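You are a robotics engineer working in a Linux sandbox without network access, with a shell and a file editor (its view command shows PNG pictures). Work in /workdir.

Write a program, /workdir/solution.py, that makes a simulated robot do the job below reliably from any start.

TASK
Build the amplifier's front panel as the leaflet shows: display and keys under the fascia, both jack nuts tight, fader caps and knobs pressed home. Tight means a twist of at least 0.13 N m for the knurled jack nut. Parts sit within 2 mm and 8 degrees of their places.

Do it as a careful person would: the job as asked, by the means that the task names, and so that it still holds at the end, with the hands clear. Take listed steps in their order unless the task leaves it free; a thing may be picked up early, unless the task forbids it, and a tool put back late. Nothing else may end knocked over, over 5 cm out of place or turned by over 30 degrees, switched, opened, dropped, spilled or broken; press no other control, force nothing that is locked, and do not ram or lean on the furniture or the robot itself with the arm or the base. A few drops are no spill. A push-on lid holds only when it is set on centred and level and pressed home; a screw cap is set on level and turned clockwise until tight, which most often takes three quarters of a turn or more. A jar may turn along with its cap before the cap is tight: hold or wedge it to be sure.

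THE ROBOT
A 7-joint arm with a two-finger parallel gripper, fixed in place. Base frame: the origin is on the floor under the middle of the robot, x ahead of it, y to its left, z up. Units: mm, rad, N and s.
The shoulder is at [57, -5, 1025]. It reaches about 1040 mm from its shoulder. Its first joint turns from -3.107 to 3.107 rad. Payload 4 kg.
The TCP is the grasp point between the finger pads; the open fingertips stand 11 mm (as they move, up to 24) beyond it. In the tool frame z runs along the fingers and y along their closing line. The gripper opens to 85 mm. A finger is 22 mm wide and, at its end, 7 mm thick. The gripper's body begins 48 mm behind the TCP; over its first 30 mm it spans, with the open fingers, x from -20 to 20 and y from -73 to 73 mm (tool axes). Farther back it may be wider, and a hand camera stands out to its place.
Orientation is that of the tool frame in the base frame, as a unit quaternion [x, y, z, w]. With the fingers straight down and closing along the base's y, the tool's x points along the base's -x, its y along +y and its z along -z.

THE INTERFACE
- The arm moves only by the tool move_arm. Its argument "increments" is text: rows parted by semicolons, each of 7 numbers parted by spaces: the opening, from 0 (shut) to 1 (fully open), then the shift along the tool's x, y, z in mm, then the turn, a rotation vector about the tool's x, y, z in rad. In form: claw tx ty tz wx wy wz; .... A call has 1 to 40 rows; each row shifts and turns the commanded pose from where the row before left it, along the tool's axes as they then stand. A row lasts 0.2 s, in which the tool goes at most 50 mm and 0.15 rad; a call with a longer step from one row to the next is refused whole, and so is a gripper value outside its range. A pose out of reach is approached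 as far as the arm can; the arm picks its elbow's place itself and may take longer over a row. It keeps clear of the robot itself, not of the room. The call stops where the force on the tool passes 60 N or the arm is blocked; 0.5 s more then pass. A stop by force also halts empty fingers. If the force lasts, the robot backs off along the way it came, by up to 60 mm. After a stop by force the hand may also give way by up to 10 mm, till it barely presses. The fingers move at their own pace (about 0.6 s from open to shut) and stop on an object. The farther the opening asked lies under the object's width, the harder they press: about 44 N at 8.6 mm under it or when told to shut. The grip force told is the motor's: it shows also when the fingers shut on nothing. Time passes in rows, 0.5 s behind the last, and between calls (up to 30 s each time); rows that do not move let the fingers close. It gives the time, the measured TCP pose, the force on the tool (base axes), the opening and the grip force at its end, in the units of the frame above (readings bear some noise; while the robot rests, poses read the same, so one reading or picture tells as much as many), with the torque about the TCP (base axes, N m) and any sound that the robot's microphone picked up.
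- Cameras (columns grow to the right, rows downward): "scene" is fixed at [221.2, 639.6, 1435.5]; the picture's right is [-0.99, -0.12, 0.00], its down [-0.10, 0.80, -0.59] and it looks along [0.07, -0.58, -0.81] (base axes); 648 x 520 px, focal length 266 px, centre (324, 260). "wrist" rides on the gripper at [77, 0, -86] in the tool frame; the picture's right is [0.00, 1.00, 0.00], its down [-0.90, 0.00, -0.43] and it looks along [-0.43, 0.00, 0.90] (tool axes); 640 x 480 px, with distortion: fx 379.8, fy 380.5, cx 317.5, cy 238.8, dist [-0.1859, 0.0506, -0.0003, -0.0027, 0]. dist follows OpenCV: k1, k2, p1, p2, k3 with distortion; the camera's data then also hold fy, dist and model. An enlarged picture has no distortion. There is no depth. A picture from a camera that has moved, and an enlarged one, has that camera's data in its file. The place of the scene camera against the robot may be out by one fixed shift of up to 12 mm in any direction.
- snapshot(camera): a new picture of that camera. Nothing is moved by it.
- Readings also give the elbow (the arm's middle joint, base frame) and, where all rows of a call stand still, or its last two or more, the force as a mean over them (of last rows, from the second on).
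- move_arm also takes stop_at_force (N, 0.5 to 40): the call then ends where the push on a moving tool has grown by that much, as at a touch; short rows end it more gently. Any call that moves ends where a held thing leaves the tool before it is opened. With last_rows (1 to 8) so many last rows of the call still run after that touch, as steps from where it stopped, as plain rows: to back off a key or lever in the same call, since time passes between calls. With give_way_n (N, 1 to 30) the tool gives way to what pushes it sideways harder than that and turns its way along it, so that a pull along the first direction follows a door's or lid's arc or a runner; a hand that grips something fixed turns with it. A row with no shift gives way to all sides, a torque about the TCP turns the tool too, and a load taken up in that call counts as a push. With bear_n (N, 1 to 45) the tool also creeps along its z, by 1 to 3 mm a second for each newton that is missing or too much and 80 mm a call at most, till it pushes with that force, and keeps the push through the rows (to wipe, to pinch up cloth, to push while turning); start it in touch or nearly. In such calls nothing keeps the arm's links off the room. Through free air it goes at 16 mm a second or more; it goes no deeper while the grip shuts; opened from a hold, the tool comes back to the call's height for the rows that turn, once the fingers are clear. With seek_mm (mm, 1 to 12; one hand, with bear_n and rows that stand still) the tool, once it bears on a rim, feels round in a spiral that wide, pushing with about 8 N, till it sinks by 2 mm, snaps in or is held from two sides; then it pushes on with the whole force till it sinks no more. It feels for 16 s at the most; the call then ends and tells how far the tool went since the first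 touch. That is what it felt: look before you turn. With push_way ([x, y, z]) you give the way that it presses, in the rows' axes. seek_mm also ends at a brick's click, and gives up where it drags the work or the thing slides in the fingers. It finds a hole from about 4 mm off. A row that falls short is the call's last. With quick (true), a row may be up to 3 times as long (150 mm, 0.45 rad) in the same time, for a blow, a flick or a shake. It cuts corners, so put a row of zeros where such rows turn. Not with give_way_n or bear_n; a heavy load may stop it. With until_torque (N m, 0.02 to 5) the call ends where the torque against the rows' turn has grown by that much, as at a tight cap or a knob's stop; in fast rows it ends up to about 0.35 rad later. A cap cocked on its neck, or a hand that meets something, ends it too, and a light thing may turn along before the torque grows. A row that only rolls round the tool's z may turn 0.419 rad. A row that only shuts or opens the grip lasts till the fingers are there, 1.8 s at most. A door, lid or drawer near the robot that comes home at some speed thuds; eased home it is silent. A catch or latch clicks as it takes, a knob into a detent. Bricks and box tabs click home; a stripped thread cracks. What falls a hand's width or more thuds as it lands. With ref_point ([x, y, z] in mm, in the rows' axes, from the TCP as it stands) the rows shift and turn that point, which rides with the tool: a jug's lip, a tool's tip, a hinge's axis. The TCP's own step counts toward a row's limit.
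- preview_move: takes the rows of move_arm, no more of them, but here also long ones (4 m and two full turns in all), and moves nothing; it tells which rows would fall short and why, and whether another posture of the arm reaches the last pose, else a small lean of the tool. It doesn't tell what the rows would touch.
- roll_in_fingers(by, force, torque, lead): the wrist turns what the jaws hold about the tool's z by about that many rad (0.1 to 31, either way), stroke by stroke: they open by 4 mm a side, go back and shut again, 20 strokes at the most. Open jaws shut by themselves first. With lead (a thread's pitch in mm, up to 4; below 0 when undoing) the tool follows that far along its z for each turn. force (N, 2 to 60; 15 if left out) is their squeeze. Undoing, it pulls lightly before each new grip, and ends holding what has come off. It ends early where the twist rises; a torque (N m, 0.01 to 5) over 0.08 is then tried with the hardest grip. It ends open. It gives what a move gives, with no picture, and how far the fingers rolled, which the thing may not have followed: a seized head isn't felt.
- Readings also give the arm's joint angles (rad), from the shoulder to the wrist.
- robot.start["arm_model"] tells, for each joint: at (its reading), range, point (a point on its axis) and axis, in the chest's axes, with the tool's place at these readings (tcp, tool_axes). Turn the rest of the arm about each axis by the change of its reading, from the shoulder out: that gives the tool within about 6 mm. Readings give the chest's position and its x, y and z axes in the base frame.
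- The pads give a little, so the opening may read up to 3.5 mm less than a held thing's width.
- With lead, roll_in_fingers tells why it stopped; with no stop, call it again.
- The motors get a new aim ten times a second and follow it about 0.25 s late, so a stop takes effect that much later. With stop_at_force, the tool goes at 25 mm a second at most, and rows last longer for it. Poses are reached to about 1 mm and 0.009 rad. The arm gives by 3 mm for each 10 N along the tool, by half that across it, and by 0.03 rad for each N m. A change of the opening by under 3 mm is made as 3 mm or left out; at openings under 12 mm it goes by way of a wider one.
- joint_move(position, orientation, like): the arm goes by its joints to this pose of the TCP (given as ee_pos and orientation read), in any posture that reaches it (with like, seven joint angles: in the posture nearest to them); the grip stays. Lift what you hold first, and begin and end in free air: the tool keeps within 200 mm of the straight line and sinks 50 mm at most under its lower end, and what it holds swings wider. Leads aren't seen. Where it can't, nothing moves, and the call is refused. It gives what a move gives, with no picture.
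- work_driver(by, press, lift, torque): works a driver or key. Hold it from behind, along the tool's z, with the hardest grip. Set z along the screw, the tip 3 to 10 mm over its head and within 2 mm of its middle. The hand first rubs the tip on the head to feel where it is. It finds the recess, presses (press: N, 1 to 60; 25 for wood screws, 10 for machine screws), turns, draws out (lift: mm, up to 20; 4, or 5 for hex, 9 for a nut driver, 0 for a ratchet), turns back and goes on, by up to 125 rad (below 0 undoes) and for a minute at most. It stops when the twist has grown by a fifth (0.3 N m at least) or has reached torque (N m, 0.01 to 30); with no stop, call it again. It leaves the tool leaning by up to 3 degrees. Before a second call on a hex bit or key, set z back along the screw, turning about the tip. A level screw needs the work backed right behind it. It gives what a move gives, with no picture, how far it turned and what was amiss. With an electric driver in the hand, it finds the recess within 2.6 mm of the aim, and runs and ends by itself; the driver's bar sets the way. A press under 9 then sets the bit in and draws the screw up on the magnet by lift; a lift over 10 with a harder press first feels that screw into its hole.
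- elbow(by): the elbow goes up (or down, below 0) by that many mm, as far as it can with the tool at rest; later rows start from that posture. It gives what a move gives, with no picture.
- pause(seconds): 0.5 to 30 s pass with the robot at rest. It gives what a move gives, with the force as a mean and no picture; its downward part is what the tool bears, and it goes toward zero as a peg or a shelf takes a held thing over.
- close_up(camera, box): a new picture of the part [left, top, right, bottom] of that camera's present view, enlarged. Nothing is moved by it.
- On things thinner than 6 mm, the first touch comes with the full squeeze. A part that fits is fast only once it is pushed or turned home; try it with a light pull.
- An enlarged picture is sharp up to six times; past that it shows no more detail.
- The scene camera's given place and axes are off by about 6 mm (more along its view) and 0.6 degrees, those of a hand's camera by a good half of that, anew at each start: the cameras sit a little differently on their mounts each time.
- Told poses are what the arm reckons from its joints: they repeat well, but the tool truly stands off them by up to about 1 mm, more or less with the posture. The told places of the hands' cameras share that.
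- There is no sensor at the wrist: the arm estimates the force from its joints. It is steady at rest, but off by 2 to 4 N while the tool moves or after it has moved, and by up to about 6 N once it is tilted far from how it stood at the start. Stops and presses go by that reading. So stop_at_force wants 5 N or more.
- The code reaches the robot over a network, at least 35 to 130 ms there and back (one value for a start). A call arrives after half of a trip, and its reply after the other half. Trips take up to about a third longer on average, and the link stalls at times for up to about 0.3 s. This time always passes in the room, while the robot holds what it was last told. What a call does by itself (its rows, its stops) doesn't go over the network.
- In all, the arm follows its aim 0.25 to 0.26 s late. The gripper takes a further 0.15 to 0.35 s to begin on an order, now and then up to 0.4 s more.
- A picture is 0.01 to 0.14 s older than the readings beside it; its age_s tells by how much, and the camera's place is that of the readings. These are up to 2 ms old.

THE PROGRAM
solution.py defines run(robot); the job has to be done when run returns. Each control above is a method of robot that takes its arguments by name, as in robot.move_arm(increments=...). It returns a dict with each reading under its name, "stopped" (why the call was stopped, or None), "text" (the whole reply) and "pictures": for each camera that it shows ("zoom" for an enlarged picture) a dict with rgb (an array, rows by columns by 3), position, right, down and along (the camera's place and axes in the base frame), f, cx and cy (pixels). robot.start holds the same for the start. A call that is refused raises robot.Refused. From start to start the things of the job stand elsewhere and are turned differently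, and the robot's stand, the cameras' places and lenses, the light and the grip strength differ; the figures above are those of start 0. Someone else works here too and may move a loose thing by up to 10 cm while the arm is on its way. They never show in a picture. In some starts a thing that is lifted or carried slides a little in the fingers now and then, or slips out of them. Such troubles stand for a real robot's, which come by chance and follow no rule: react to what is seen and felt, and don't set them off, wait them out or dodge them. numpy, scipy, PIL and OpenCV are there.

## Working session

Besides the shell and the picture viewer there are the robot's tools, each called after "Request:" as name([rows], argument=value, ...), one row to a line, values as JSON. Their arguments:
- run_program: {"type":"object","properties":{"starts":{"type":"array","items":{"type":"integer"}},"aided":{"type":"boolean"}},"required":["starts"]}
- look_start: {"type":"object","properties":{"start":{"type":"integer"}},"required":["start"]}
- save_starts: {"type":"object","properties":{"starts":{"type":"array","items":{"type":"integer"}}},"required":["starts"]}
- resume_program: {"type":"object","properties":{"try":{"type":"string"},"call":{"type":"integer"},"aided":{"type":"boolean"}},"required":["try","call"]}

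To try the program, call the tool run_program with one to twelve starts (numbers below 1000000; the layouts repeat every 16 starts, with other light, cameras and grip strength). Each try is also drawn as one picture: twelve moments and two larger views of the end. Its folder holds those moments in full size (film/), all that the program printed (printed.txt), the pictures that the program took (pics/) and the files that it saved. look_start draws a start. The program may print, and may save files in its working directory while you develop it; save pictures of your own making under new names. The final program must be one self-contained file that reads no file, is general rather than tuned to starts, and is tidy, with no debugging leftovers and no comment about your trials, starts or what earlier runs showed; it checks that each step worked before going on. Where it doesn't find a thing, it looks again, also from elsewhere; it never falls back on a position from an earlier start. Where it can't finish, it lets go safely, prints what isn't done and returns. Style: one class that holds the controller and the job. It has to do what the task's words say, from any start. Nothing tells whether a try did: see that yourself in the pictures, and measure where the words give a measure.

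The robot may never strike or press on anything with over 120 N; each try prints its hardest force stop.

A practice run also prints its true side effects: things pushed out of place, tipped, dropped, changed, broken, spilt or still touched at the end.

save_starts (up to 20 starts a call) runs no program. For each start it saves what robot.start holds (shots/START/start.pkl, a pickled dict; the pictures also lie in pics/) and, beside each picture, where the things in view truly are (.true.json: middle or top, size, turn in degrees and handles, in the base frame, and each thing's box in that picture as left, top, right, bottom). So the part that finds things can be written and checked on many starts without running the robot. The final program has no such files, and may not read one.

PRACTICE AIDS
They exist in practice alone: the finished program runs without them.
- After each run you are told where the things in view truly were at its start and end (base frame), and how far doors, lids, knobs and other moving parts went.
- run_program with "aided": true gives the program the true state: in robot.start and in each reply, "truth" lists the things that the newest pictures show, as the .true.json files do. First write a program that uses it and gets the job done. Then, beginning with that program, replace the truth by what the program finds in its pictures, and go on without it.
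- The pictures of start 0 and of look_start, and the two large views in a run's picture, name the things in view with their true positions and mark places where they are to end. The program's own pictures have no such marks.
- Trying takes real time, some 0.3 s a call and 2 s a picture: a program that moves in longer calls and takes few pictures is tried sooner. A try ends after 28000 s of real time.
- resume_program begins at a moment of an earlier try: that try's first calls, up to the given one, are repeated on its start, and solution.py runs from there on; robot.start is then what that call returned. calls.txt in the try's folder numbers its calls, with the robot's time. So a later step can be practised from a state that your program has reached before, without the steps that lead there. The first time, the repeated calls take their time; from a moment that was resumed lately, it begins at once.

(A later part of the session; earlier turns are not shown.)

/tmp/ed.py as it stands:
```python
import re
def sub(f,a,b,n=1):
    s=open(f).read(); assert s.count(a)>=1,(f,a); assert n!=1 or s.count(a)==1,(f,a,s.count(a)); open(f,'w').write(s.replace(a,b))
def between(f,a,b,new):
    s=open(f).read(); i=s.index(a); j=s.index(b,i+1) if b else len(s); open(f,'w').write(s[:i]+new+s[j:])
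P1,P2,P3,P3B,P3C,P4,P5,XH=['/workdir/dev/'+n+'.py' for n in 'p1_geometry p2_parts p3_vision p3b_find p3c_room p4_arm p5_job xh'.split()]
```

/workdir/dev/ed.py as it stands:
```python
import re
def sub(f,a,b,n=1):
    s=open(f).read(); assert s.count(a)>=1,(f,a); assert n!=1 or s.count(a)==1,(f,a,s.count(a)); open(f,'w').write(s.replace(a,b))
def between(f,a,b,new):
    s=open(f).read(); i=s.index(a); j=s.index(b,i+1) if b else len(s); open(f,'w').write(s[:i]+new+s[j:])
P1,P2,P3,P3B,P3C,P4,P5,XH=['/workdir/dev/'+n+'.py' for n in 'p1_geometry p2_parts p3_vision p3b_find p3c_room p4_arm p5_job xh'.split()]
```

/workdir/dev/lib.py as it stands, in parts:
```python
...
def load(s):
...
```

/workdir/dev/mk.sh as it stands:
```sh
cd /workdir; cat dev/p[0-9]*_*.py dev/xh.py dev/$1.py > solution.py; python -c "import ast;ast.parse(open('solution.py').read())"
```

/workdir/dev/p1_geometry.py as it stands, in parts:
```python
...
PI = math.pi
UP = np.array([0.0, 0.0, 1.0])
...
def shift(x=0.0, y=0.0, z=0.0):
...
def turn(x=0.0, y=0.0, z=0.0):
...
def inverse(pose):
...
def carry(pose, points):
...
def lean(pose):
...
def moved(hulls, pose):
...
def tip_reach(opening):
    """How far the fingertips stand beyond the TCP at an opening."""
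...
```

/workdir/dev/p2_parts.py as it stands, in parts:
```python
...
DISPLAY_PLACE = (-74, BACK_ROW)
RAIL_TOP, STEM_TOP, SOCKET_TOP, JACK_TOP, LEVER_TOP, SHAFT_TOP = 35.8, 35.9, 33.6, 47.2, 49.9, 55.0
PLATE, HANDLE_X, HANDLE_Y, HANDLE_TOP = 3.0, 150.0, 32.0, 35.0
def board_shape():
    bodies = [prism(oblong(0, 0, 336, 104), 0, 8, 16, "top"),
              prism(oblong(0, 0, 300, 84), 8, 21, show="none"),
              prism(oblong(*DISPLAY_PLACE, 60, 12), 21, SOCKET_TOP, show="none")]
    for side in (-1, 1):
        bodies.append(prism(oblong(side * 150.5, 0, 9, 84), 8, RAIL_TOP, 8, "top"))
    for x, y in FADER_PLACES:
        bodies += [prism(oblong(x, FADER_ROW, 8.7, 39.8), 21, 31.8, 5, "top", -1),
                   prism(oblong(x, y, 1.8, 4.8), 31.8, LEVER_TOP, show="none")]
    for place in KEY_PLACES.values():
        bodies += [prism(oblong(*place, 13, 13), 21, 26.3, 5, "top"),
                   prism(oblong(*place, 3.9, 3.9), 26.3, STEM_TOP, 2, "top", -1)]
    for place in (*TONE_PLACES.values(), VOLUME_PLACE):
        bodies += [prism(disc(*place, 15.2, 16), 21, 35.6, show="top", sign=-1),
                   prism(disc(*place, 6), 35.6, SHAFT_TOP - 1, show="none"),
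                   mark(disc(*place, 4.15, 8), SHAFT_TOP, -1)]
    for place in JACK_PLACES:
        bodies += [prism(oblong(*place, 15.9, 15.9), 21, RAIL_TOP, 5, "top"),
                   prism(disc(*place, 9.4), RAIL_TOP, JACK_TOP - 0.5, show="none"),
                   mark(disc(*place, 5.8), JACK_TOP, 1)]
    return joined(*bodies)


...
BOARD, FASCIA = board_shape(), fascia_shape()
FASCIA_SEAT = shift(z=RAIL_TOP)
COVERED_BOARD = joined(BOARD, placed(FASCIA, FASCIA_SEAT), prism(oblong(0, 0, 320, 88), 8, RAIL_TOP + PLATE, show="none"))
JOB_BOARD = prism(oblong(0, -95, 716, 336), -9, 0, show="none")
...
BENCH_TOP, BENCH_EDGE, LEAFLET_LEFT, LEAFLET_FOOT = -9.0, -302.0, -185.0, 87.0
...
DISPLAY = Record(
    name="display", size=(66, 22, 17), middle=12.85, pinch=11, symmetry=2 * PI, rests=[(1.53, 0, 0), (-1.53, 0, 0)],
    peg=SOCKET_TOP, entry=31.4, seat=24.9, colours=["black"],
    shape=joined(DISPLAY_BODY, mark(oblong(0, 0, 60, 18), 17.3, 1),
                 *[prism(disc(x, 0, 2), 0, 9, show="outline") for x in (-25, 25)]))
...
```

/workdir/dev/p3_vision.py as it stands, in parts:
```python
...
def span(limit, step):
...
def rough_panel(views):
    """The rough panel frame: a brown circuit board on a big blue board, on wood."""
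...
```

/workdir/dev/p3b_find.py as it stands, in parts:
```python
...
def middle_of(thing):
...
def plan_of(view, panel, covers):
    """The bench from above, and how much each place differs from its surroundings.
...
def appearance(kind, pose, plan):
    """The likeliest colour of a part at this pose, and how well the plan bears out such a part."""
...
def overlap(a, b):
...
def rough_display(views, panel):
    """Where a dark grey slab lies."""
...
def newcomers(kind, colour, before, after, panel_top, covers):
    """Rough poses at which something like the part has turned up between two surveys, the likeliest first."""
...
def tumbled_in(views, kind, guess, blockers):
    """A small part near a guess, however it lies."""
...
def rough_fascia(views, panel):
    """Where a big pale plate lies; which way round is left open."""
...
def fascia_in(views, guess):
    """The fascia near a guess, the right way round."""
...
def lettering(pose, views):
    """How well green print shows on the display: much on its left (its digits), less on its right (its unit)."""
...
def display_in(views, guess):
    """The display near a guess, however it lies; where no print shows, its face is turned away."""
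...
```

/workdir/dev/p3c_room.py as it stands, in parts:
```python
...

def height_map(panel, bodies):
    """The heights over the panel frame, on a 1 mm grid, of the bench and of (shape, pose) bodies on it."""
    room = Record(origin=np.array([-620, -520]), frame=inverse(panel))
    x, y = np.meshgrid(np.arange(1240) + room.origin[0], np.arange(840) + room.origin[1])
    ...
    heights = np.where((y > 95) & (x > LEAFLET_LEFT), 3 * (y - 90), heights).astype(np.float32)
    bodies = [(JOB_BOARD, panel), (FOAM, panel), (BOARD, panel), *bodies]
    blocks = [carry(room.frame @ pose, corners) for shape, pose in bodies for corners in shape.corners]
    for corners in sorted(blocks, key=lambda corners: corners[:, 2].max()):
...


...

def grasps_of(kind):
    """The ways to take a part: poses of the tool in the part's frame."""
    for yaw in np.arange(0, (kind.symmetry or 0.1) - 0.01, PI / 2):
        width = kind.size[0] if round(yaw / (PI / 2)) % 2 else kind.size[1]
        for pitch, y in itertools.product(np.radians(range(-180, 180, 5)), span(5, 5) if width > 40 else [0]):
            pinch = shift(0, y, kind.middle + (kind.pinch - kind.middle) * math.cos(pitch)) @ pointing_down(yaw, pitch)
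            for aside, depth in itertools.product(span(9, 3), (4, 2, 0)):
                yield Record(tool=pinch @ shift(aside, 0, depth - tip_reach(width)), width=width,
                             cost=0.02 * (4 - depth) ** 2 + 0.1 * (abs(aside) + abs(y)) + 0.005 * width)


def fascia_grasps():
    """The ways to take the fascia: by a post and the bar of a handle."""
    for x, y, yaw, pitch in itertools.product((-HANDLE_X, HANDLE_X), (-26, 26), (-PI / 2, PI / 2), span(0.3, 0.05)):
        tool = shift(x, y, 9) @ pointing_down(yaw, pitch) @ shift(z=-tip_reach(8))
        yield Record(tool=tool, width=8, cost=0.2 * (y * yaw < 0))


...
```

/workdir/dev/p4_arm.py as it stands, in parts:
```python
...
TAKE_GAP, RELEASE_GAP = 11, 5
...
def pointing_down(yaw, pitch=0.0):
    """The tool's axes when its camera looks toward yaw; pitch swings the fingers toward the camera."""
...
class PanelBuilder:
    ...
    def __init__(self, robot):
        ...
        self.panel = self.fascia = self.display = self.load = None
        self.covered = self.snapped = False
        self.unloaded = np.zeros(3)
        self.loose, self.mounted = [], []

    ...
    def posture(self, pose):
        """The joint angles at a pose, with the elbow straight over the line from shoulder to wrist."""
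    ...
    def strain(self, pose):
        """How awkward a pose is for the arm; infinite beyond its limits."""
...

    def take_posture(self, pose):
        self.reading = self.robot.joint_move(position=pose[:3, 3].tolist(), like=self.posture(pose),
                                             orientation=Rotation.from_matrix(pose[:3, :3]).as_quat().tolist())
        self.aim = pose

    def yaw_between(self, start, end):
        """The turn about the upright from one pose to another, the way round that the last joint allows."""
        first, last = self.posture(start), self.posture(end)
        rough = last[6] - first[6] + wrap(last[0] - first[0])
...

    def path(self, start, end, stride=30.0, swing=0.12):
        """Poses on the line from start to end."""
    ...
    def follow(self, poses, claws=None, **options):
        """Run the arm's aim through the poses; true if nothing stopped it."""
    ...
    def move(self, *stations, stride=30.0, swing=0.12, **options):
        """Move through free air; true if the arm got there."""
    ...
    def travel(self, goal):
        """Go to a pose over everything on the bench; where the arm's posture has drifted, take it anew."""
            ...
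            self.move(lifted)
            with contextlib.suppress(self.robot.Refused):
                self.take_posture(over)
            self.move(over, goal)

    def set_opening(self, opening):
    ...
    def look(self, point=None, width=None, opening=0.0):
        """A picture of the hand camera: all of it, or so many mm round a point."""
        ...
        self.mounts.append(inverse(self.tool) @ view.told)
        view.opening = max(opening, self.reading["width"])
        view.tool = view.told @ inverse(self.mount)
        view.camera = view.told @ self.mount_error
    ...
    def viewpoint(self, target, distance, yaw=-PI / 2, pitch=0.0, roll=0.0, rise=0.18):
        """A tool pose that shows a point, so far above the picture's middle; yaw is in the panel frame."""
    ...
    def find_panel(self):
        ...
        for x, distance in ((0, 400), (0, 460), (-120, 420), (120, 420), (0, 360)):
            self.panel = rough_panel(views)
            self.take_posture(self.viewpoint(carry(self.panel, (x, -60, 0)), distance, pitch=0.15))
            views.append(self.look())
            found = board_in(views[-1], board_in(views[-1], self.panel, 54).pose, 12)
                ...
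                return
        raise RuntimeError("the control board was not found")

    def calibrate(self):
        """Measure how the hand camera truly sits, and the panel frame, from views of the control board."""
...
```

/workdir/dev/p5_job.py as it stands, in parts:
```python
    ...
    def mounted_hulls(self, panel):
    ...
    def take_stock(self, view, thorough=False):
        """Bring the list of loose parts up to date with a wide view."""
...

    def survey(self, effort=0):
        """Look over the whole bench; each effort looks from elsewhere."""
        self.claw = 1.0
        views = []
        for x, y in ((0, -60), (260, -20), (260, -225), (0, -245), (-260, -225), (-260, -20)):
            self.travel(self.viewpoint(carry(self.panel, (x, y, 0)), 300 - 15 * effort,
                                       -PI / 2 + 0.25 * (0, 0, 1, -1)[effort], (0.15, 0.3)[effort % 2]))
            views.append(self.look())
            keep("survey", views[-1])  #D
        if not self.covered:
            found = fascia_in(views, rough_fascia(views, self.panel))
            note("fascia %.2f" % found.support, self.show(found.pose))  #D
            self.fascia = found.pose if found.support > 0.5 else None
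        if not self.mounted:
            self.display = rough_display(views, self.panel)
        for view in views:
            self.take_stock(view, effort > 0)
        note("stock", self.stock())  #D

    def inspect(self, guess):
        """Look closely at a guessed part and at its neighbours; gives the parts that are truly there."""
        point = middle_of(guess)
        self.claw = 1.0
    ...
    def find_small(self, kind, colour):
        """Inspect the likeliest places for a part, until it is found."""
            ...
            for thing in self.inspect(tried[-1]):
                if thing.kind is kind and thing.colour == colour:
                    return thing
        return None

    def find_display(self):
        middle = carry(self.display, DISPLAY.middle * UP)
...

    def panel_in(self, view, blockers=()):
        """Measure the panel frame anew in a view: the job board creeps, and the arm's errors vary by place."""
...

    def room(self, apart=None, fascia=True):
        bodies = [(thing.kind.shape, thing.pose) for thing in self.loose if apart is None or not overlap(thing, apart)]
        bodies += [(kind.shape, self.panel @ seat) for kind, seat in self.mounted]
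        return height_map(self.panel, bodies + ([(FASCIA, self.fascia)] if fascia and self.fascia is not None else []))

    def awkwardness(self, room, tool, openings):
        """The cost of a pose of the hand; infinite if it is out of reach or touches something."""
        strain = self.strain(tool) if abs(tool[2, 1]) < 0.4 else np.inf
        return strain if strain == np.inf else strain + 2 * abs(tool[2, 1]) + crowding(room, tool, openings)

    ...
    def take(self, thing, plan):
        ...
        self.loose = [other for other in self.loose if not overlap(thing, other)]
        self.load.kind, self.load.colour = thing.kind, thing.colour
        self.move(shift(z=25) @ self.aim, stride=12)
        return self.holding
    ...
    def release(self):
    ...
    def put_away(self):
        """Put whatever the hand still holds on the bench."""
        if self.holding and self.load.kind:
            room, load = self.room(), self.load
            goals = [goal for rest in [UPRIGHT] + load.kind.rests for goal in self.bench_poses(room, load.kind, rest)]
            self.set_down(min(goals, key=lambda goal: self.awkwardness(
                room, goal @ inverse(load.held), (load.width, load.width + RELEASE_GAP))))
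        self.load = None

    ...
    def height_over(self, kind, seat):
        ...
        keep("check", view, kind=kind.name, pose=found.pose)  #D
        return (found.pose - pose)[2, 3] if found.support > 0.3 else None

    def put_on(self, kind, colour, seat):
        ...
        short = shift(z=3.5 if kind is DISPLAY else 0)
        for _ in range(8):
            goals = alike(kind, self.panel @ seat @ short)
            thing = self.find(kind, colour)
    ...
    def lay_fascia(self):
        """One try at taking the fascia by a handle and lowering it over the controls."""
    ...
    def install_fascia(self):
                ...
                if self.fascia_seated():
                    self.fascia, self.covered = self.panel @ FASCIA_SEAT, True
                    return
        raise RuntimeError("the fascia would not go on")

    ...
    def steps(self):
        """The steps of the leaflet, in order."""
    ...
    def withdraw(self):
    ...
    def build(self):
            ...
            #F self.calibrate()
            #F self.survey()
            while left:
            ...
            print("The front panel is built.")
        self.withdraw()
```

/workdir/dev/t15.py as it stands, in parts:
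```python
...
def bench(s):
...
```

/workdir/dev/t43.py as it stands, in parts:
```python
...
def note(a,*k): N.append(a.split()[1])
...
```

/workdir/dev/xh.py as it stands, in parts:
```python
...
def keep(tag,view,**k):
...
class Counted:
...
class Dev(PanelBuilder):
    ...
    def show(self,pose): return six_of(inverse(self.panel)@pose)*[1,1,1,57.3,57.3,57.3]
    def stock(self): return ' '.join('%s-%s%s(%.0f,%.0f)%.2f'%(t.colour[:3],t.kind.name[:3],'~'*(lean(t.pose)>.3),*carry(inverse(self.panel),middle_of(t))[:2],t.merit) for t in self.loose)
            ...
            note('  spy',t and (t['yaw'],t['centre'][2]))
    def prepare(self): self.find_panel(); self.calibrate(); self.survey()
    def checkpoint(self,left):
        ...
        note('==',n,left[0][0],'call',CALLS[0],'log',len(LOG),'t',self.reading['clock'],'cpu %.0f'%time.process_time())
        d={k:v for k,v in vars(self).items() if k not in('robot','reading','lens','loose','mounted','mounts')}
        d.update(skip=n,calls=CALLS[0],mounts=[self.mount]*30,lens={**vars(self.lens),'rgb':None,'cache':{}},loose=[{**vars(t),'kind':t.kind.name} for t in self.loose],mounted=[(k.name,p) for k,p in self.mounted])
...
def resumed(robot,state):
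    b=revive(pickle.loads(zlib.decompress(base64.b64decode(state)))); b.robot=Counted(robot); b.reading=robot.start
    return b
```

```bash
cd /workdir; python - <<'E'
exec(open('/workdir/dev/ed.py').read())
sub(P4,"        view.opening = max(opening, self.reading[\"width\"])\n","        view.panel, view.opening = self.panel, max(opening, self.reading[\"width\"])\n")
sub(P4,"self.covered = self.snapped = False","self.covered = self.snapped = self.fallen = False")
sub(P4,"self.loose, self.mounted = [], []","self.loose, self.mounted, self.earlier = [], [], []")
sub(P4,'''            self.panel = rough_panel(views)
            self.take_posture(self.viewpoint(carry(self.panel, (x, -60, 0)), distance, pitch=0.15))
''','''            self.panel = rough_panel(views)
            self.take_posture(self.viewpoint(carry(self.panel, (x, -60, 0)), distance, pitch=0.15))
''')
between(P4,"    def take_posture(","    def yaw_between(",'''    def take_posture(self, pose):
        """Go to a pose by the joints, if the robot can."""
        with contextlib.suppress(self.robot.Refused):
            self.reading = self.robot.joint_move(position=pose[:3, 3].tolist(), like=self.posture(pose),
                                                 orientation=Rotation.from_matrix(pose[:3, :3]).as_quat().tolist())
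            self.aim = self.tool if self.reading["stopped"] else pose

''')
sub(P4,'''            with contextlib.suppress(self.robot.Refused):
                self.take_posture(over)
''','''            self.take_posture(over)
''')
sub(P4,'''        raise RuntimeError("the control board was not found")''','''        self.panel = None
        raise RuntimeError("the control board was not found")''')
between(P5,"    def survey(","    def inspect(",'''    def survey(self, effort=0):
        """Look over the whole bench, with each effort from elsewhere; gives the views."""
        self.claw = 1.0
        views = []
        for x, y in ((0, 60), (0, -60), (260, -20), (260, -225), (0, -245), (-260, -225), (-260, -20)):
            self.travel(self.viewpoint(carry(self.panel, (x, y, 0)), 300 - 15 * effort,
                                       -PI / 2 + 0.25 * (0, 0, 1, -1)[effort], 0.55 if y > 0 else (0.15, 0.3)[effort % 2]))
            views.append(self.look())
            keep("survey", views[-1])  #D
        if not self.covered:
            found = fascia_in(views, rough_fascia(views, self.panel))
            note("fascia %.2f" % found.support, self.show(found.pose))  #D
            self.fascia = found.pose if found.support > 0.5 else None
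        if not self.mounted:
            self.display = rough_display(views, self.panel)
        for view in views:
            self.take_stock(view, effort > 0)
            view.cache.clear()
        note("stock", self.stock())  #D
        return views

''')
between(P5,"    def find_display(","    def panel_in(",'''    def views_of(self, point, width, angles=((-PI / 2, -0.1, 0.35), (-PI / 2, -0.1, -0.35), (-PI / 2, 0.65, 0))):
        """Close views of a point from several sides."""
        self.claw = 1.0
        views = []
        for yaw, pitch, roll in angles:
            self.travel(self.viewpoint(point, 230, yaw, pitch, roll))
            views.append(self.look(point, width))
        return views

    def find_display(self, guess):
        """Measure the display near a guess, looking from the front at one whose print does not show."""
        middle = carry(guess, DISPLAY.middle * UP)
        views = self.views_of(middle, 140)
        found = display_in(views, guess)
        for _ in range(2):
            face = found.pose[:3, 2] @ self.panel[:3, :3]
            if found.support < 0.3 or face[2] < -0.5 or lettering(found.pose, views) > 0.1:
                break
            fronts = [(math.atan2(-face[1], -face[0]) + aside, -0.2, 0) for aside in span(0.6, 0.3)]
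            views += self.views_of(middle, 140, [min(fronts, key=lambda a: self.strain(self.viewpoint(middle, 230, *a)))])
            found = display_in(views, guess)
        note("display %.2f" % found.support, self.show(found.pose))  #D
        for view in views: keep("display", view, kind="display", pose=found.pose, guess=guess)  #D
        thing = Record(kind=DISPLAY, colour="black", pose=found.pose, merit=lettering(found.pose, views))
        return thing if found.support > 0.45 else None

    def find_fallen(self, kind, colour, guess):
        """Measure a small part that may lie anyhow, and on anything, near a guess."""
        views = self.views_of(carry(guess, kind.middle * UP), 110)
        blockers = moved((COVERED_BOARD if self.covered else BOARD).hulls, self.panel) + self.mounted_hulls(self.panel)
        found = tumbled_in(views, kind, guess, blockers)
        thing = Record(kind=kind, colour=colour, pose=found.pose, merit=found.support)
        looks = appearance(kind, found.pose, plan_of(self.look(), self.panel, []))
        mounted = any(overlap(thing, Record(kind=other, pose=self.panel @ seat)) for other, seat in self.mounted)
        note("tumbled %.2f" % found.support, looks.colour, mounted, self.show(found.pose), "lean %.2f" % lean(found.pose))  #D
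        for view in views: keep("tumbled", view, kind=kind.name, pose=found.pose, guess=guess)  #D
        return thing if found.support > 0.48 and looks.colour == colour and not mounted else None

    def find_moved(self, kind, colour, views):
        """Look for a part wherever a survey differs from the earlier one."""
        top = RAIL_TOP + PLATE if self.covered else SWITCH_TOP
        for guess in newcomers(kind, colour, self.earlier, views, top, self.mounted_hulls(np.eye(4))):
            thing = self.find_display(guess) if kind is DISPLAY else self.find_fallen(kind, colour, guess)
            if thing:
                return thing
        return None

    def find_listed(self, kind, colour):
        return self.find_display(self.display) if kind is DISPLAY else self.find_small(kind, colour)

    def find(self, kind, colour):
        """Find a part where it was last seen or, if it is not there or has fallen, anywhere on the bench."""
        thing = None if self.fallen else self.find_listed(kind, colour)
        self.fallen = False
        for effort in range(4):
            thing = thing or self.find_moved(kind, colour, self.survey(effort)) or self.find_listed(kind, colour)
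        if not thing:
            raise RuntimeError(f"no {colour} {kind.name} was found")
        return thing

''')
sub(P2,"RAIL_TOP, STEM_TOP, SOCKET_TOP,","SWITCH_TOP, RAIL_TOP, STEM_TOP, SOCKET_TOP,")
sub(P2,"= 35.8, 35.9, 33.6,","= 26.3, 35.8, 35.9, 33.6,")
sub(P2,"13, 13), 21, 26.3, 5","13, 13), 21, SWITCH_TOP, 5")
sub(P2,"3.9, 3.9), 26.3,","3.9, 3.9), SWITCH_TOP,")
between(P5,"    def room(","    def awkwardness(",'''    def room(self, apart=None, fascia=True):
        """The heights of everything on the bench, but for a part that is to be taken."""
        bodies = [(thing.kind.shape, thing.pose) for thing in self.loose if apart is None or not overlap(thing, apart)]
        bodies += [(kind.shape, self.panel @ seat) for kind, seat in self.mounted]
        if fascia and self.fascia is not None:
            bodies.append((FASCIA, self.fascia))
        return height_map(self.panel, bodies, middle_of(apart) if apart else self.panel[:3, 3])

''')
between(P3C,"def height_map(","    bodies = [(JOB_BOARD",'''def height_map(panel, bodies, free):
    """The heights over the panel frame, on a 1 mm grid, of the bench and of (shape, pose) bodies on it.

    free is a point that is known to lie in front of the leaflet.
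    """
    room = Record(origin=np.array([-620, -520]), frame=inverse(panel))
    x, y = np.meshgrid(np.arange(1240) + room.origin[0], np.arange(840) + room.origin[1])
    free_x, free_y, _ = carry(room.frame, free)
    behind = y - np.maximum(LEAFLET_FOOT, free_y + 7 + 0.2 * np.minimum(x - free_x, 0))
    heights = np.where(y < BENCH_EDGE - 10, -200, np.where(abs(x) > 420, 40, BENCH_TOP))
    heights = np.where((behind > 0) & (x > LEAFLET_LEFT), BENCH_TOP + 3 * behind, heights).astype(np.float32)
''')
between(P3C,"def grasps_of(","def fascia_grasps(",'''def grasps_of(kind):
    """The ways to take a part, as poses of the tool in the part's frame: by its sides, or a small one by its ends."""
    closings = [(kind.size[1], turn()), (kind.size[0], turn(z=PI / 2)), (kind.size[1], turn(z=PI)),
                (kind.size[0], turn(z=-PI / 2))][:max(1, round(kind.symmetry / (PI / 2)))]
    if kind is not DISPLAY:
        closings += [(kind.size[2], turn(x=side * PI / 2)) for side in (-1, 1)]
    for width, closing in closings:
        for pitch, y in itertools.product(np.radians(range(-180, 180, 5)), span(5, 5) if width > 40 else [0]):
            axes = closing @ pointing_down(0, pitch)
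            pinch = shift(0, y, kind.middle - (kind.pinch - kind.middle) * axes[2, 2]) @ axes
            for aside, depth in itertools.product(span(9, 3), (4, 2, 0)):
                yield Record(tool=pinch @ shift(aside, 0, depth - tip_reach(width)), width=width,
                             cost=0.02 * (4 - depth) ** 2 + 0.1 * (abs(aside) + abs(y)) + 0.005 * width + lean(closing))


''')
sub(P5,'''        if self.holding and self.load.kind:
''','''        if self.load and not self.holding:
            self.fallen = True
        elif self.load and not self.load.kind:
            self.move(shift(z=-100) @ self.aim, stride=4, stop_at_force=8)
            self.release()
        elif self.load:
''')
sub(P5,'''        """Put whatever the hand still holds on the bench."""''','''        """Put whatever the hand still holds on the bench, and mind if it has lost it."""''')
sub(P5,'''        if self.load and not self.holding:
            self.fallen = True
        elif self.load and not self.load.kind:''','''        if self.holding and not self.load.kind:''')
sub(P5,"        elif self.load:\n","        elif self.holding:\n")
sub(P5,'''(load.width, load.width + RELEASE_GAP))))
        self.load = None''','''(load.width, load.width + RELEASE_GAP))))
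        self.fallen, self.load = self.load is not None, None''')
sub(P5,'''        return (found.pose - pose)[2, 3] if found.support > 0.3 else None''','''        self.fallen = found.support < 0.3
        return None if self.fallen else (found.pose - pose)[2, 3]''')
sub(P5,'''                    self.fascia, self.covered = self.panel @ FASCIA_SEAT, True
''','''                    self.fascia, self.covered = self.panel @ FASCIA_SEAT, True
                    self.earlier = self.survey()
''')
sub(P5,"#F self.survey()","#F self.earlier = self.survey()")
sub(P5,"        for _ in range(8):\n            goals","        for _ in range(12):\n            goals")
sub(P5,'''        self.withdraw()''','''        with contextlib.suppress(self.robot.Refused):
            self.withdraw()''')
sub(XH,"self.calibrate(); self.survey()","self.calibrate(); self.earlier=self.survey()")
sub(XH,"'mounted','mounts')}","'mounted','mounts','earlier')}")
sub(XH,"b.reading=robot.start\n","b.reading=robot.start; b.fallen=False; b.earlier=b.survey()\n")
E
grep -n "loose = " dev/p5_job.py
```

```text
18:        self.loose = seen + [thing for thing in self.loose if not appearance(thing.kind, thing.pose, plan).whole
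55:                self.loose = [thing for thing in self.loose if not overlap(guess, thing)]
221:        self.loose = [other for other in self.loose if not overlap(thing, other)]
```

```bash
cd /workdir; python - <<'E'
exec(open('/workdir/dev/ed.py').read())
sub(P5,"        self.fallen = False\n        for effort","        for effort")
sub(P5,"        self.fallen, self.load = self.load is not None, None","        self.fallen |= self.load is not None\n        self.load = None")
sub(P5,"        self.load.kind, self.load.colour = thing.kind, thing.colour\n","        self.load.kind, self.load.colour, self.fallen = thing.kind, thing.colour, False\n")
sub(P5,'''                if thing.kind is kind and thing.colour == colour:
                    return thing
''','''                if thing.kind is kind and thing.colour == colour:
                    return thing if lean(thing.pose) < 0.3 else self.find_fallen(kind, colour, thing.pose)
''')
E
cat > dev/xf.py <<'E'
class Clumsy(Dev):
    def slip(self,stations,stride,swing,lo=0.0):
        poses=[self.aim]
        for s in stations: poses+=self.path(poses[-1],s,stride,swing)
        poses=poses[1:]; k=int(self.rng.uniform(lo,1)*len(poses)); poses=(poses+[poses[-1]]*5)[:k+5]
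        self.follow(poses,[0.0]*k+[1.0]*5); note('  !! DROP row',k,self.show(self.tool)[:3])
        self.move(shift(z=40)@self.aim); self.set_opening(0)
    def carry_fascia(self,*poses):
        if len(poses)>1 and not self.dropped:
            self.dropped=True; self.move(*[p@inverse(self.load.held) for p in poses[:-1]],stride=15,swing=.08)
            goal=shift(*self.rng.uniform(-8,8,2))@poses[-1]@turn(z=self.rng.uniform(-.15,.15))
            self.slip([goal@inverse(self.load.held)],15,.08); return False
        return Dev.carry_fascia(self,*poses)
def run(robot):
    b=Clumsy(Counted(robot)); b.prepare(); b.rng=np.random.default_rng(int(abs(b.panel[0,3])*1000)); b.dropped=False
    b.lay_fascia(); b.load=None; del b.rng; b.checkpoint(b.steps()[6:]); b.survey(1)
E
sh dev/mk.sh xf
```

```text
(no output)
```

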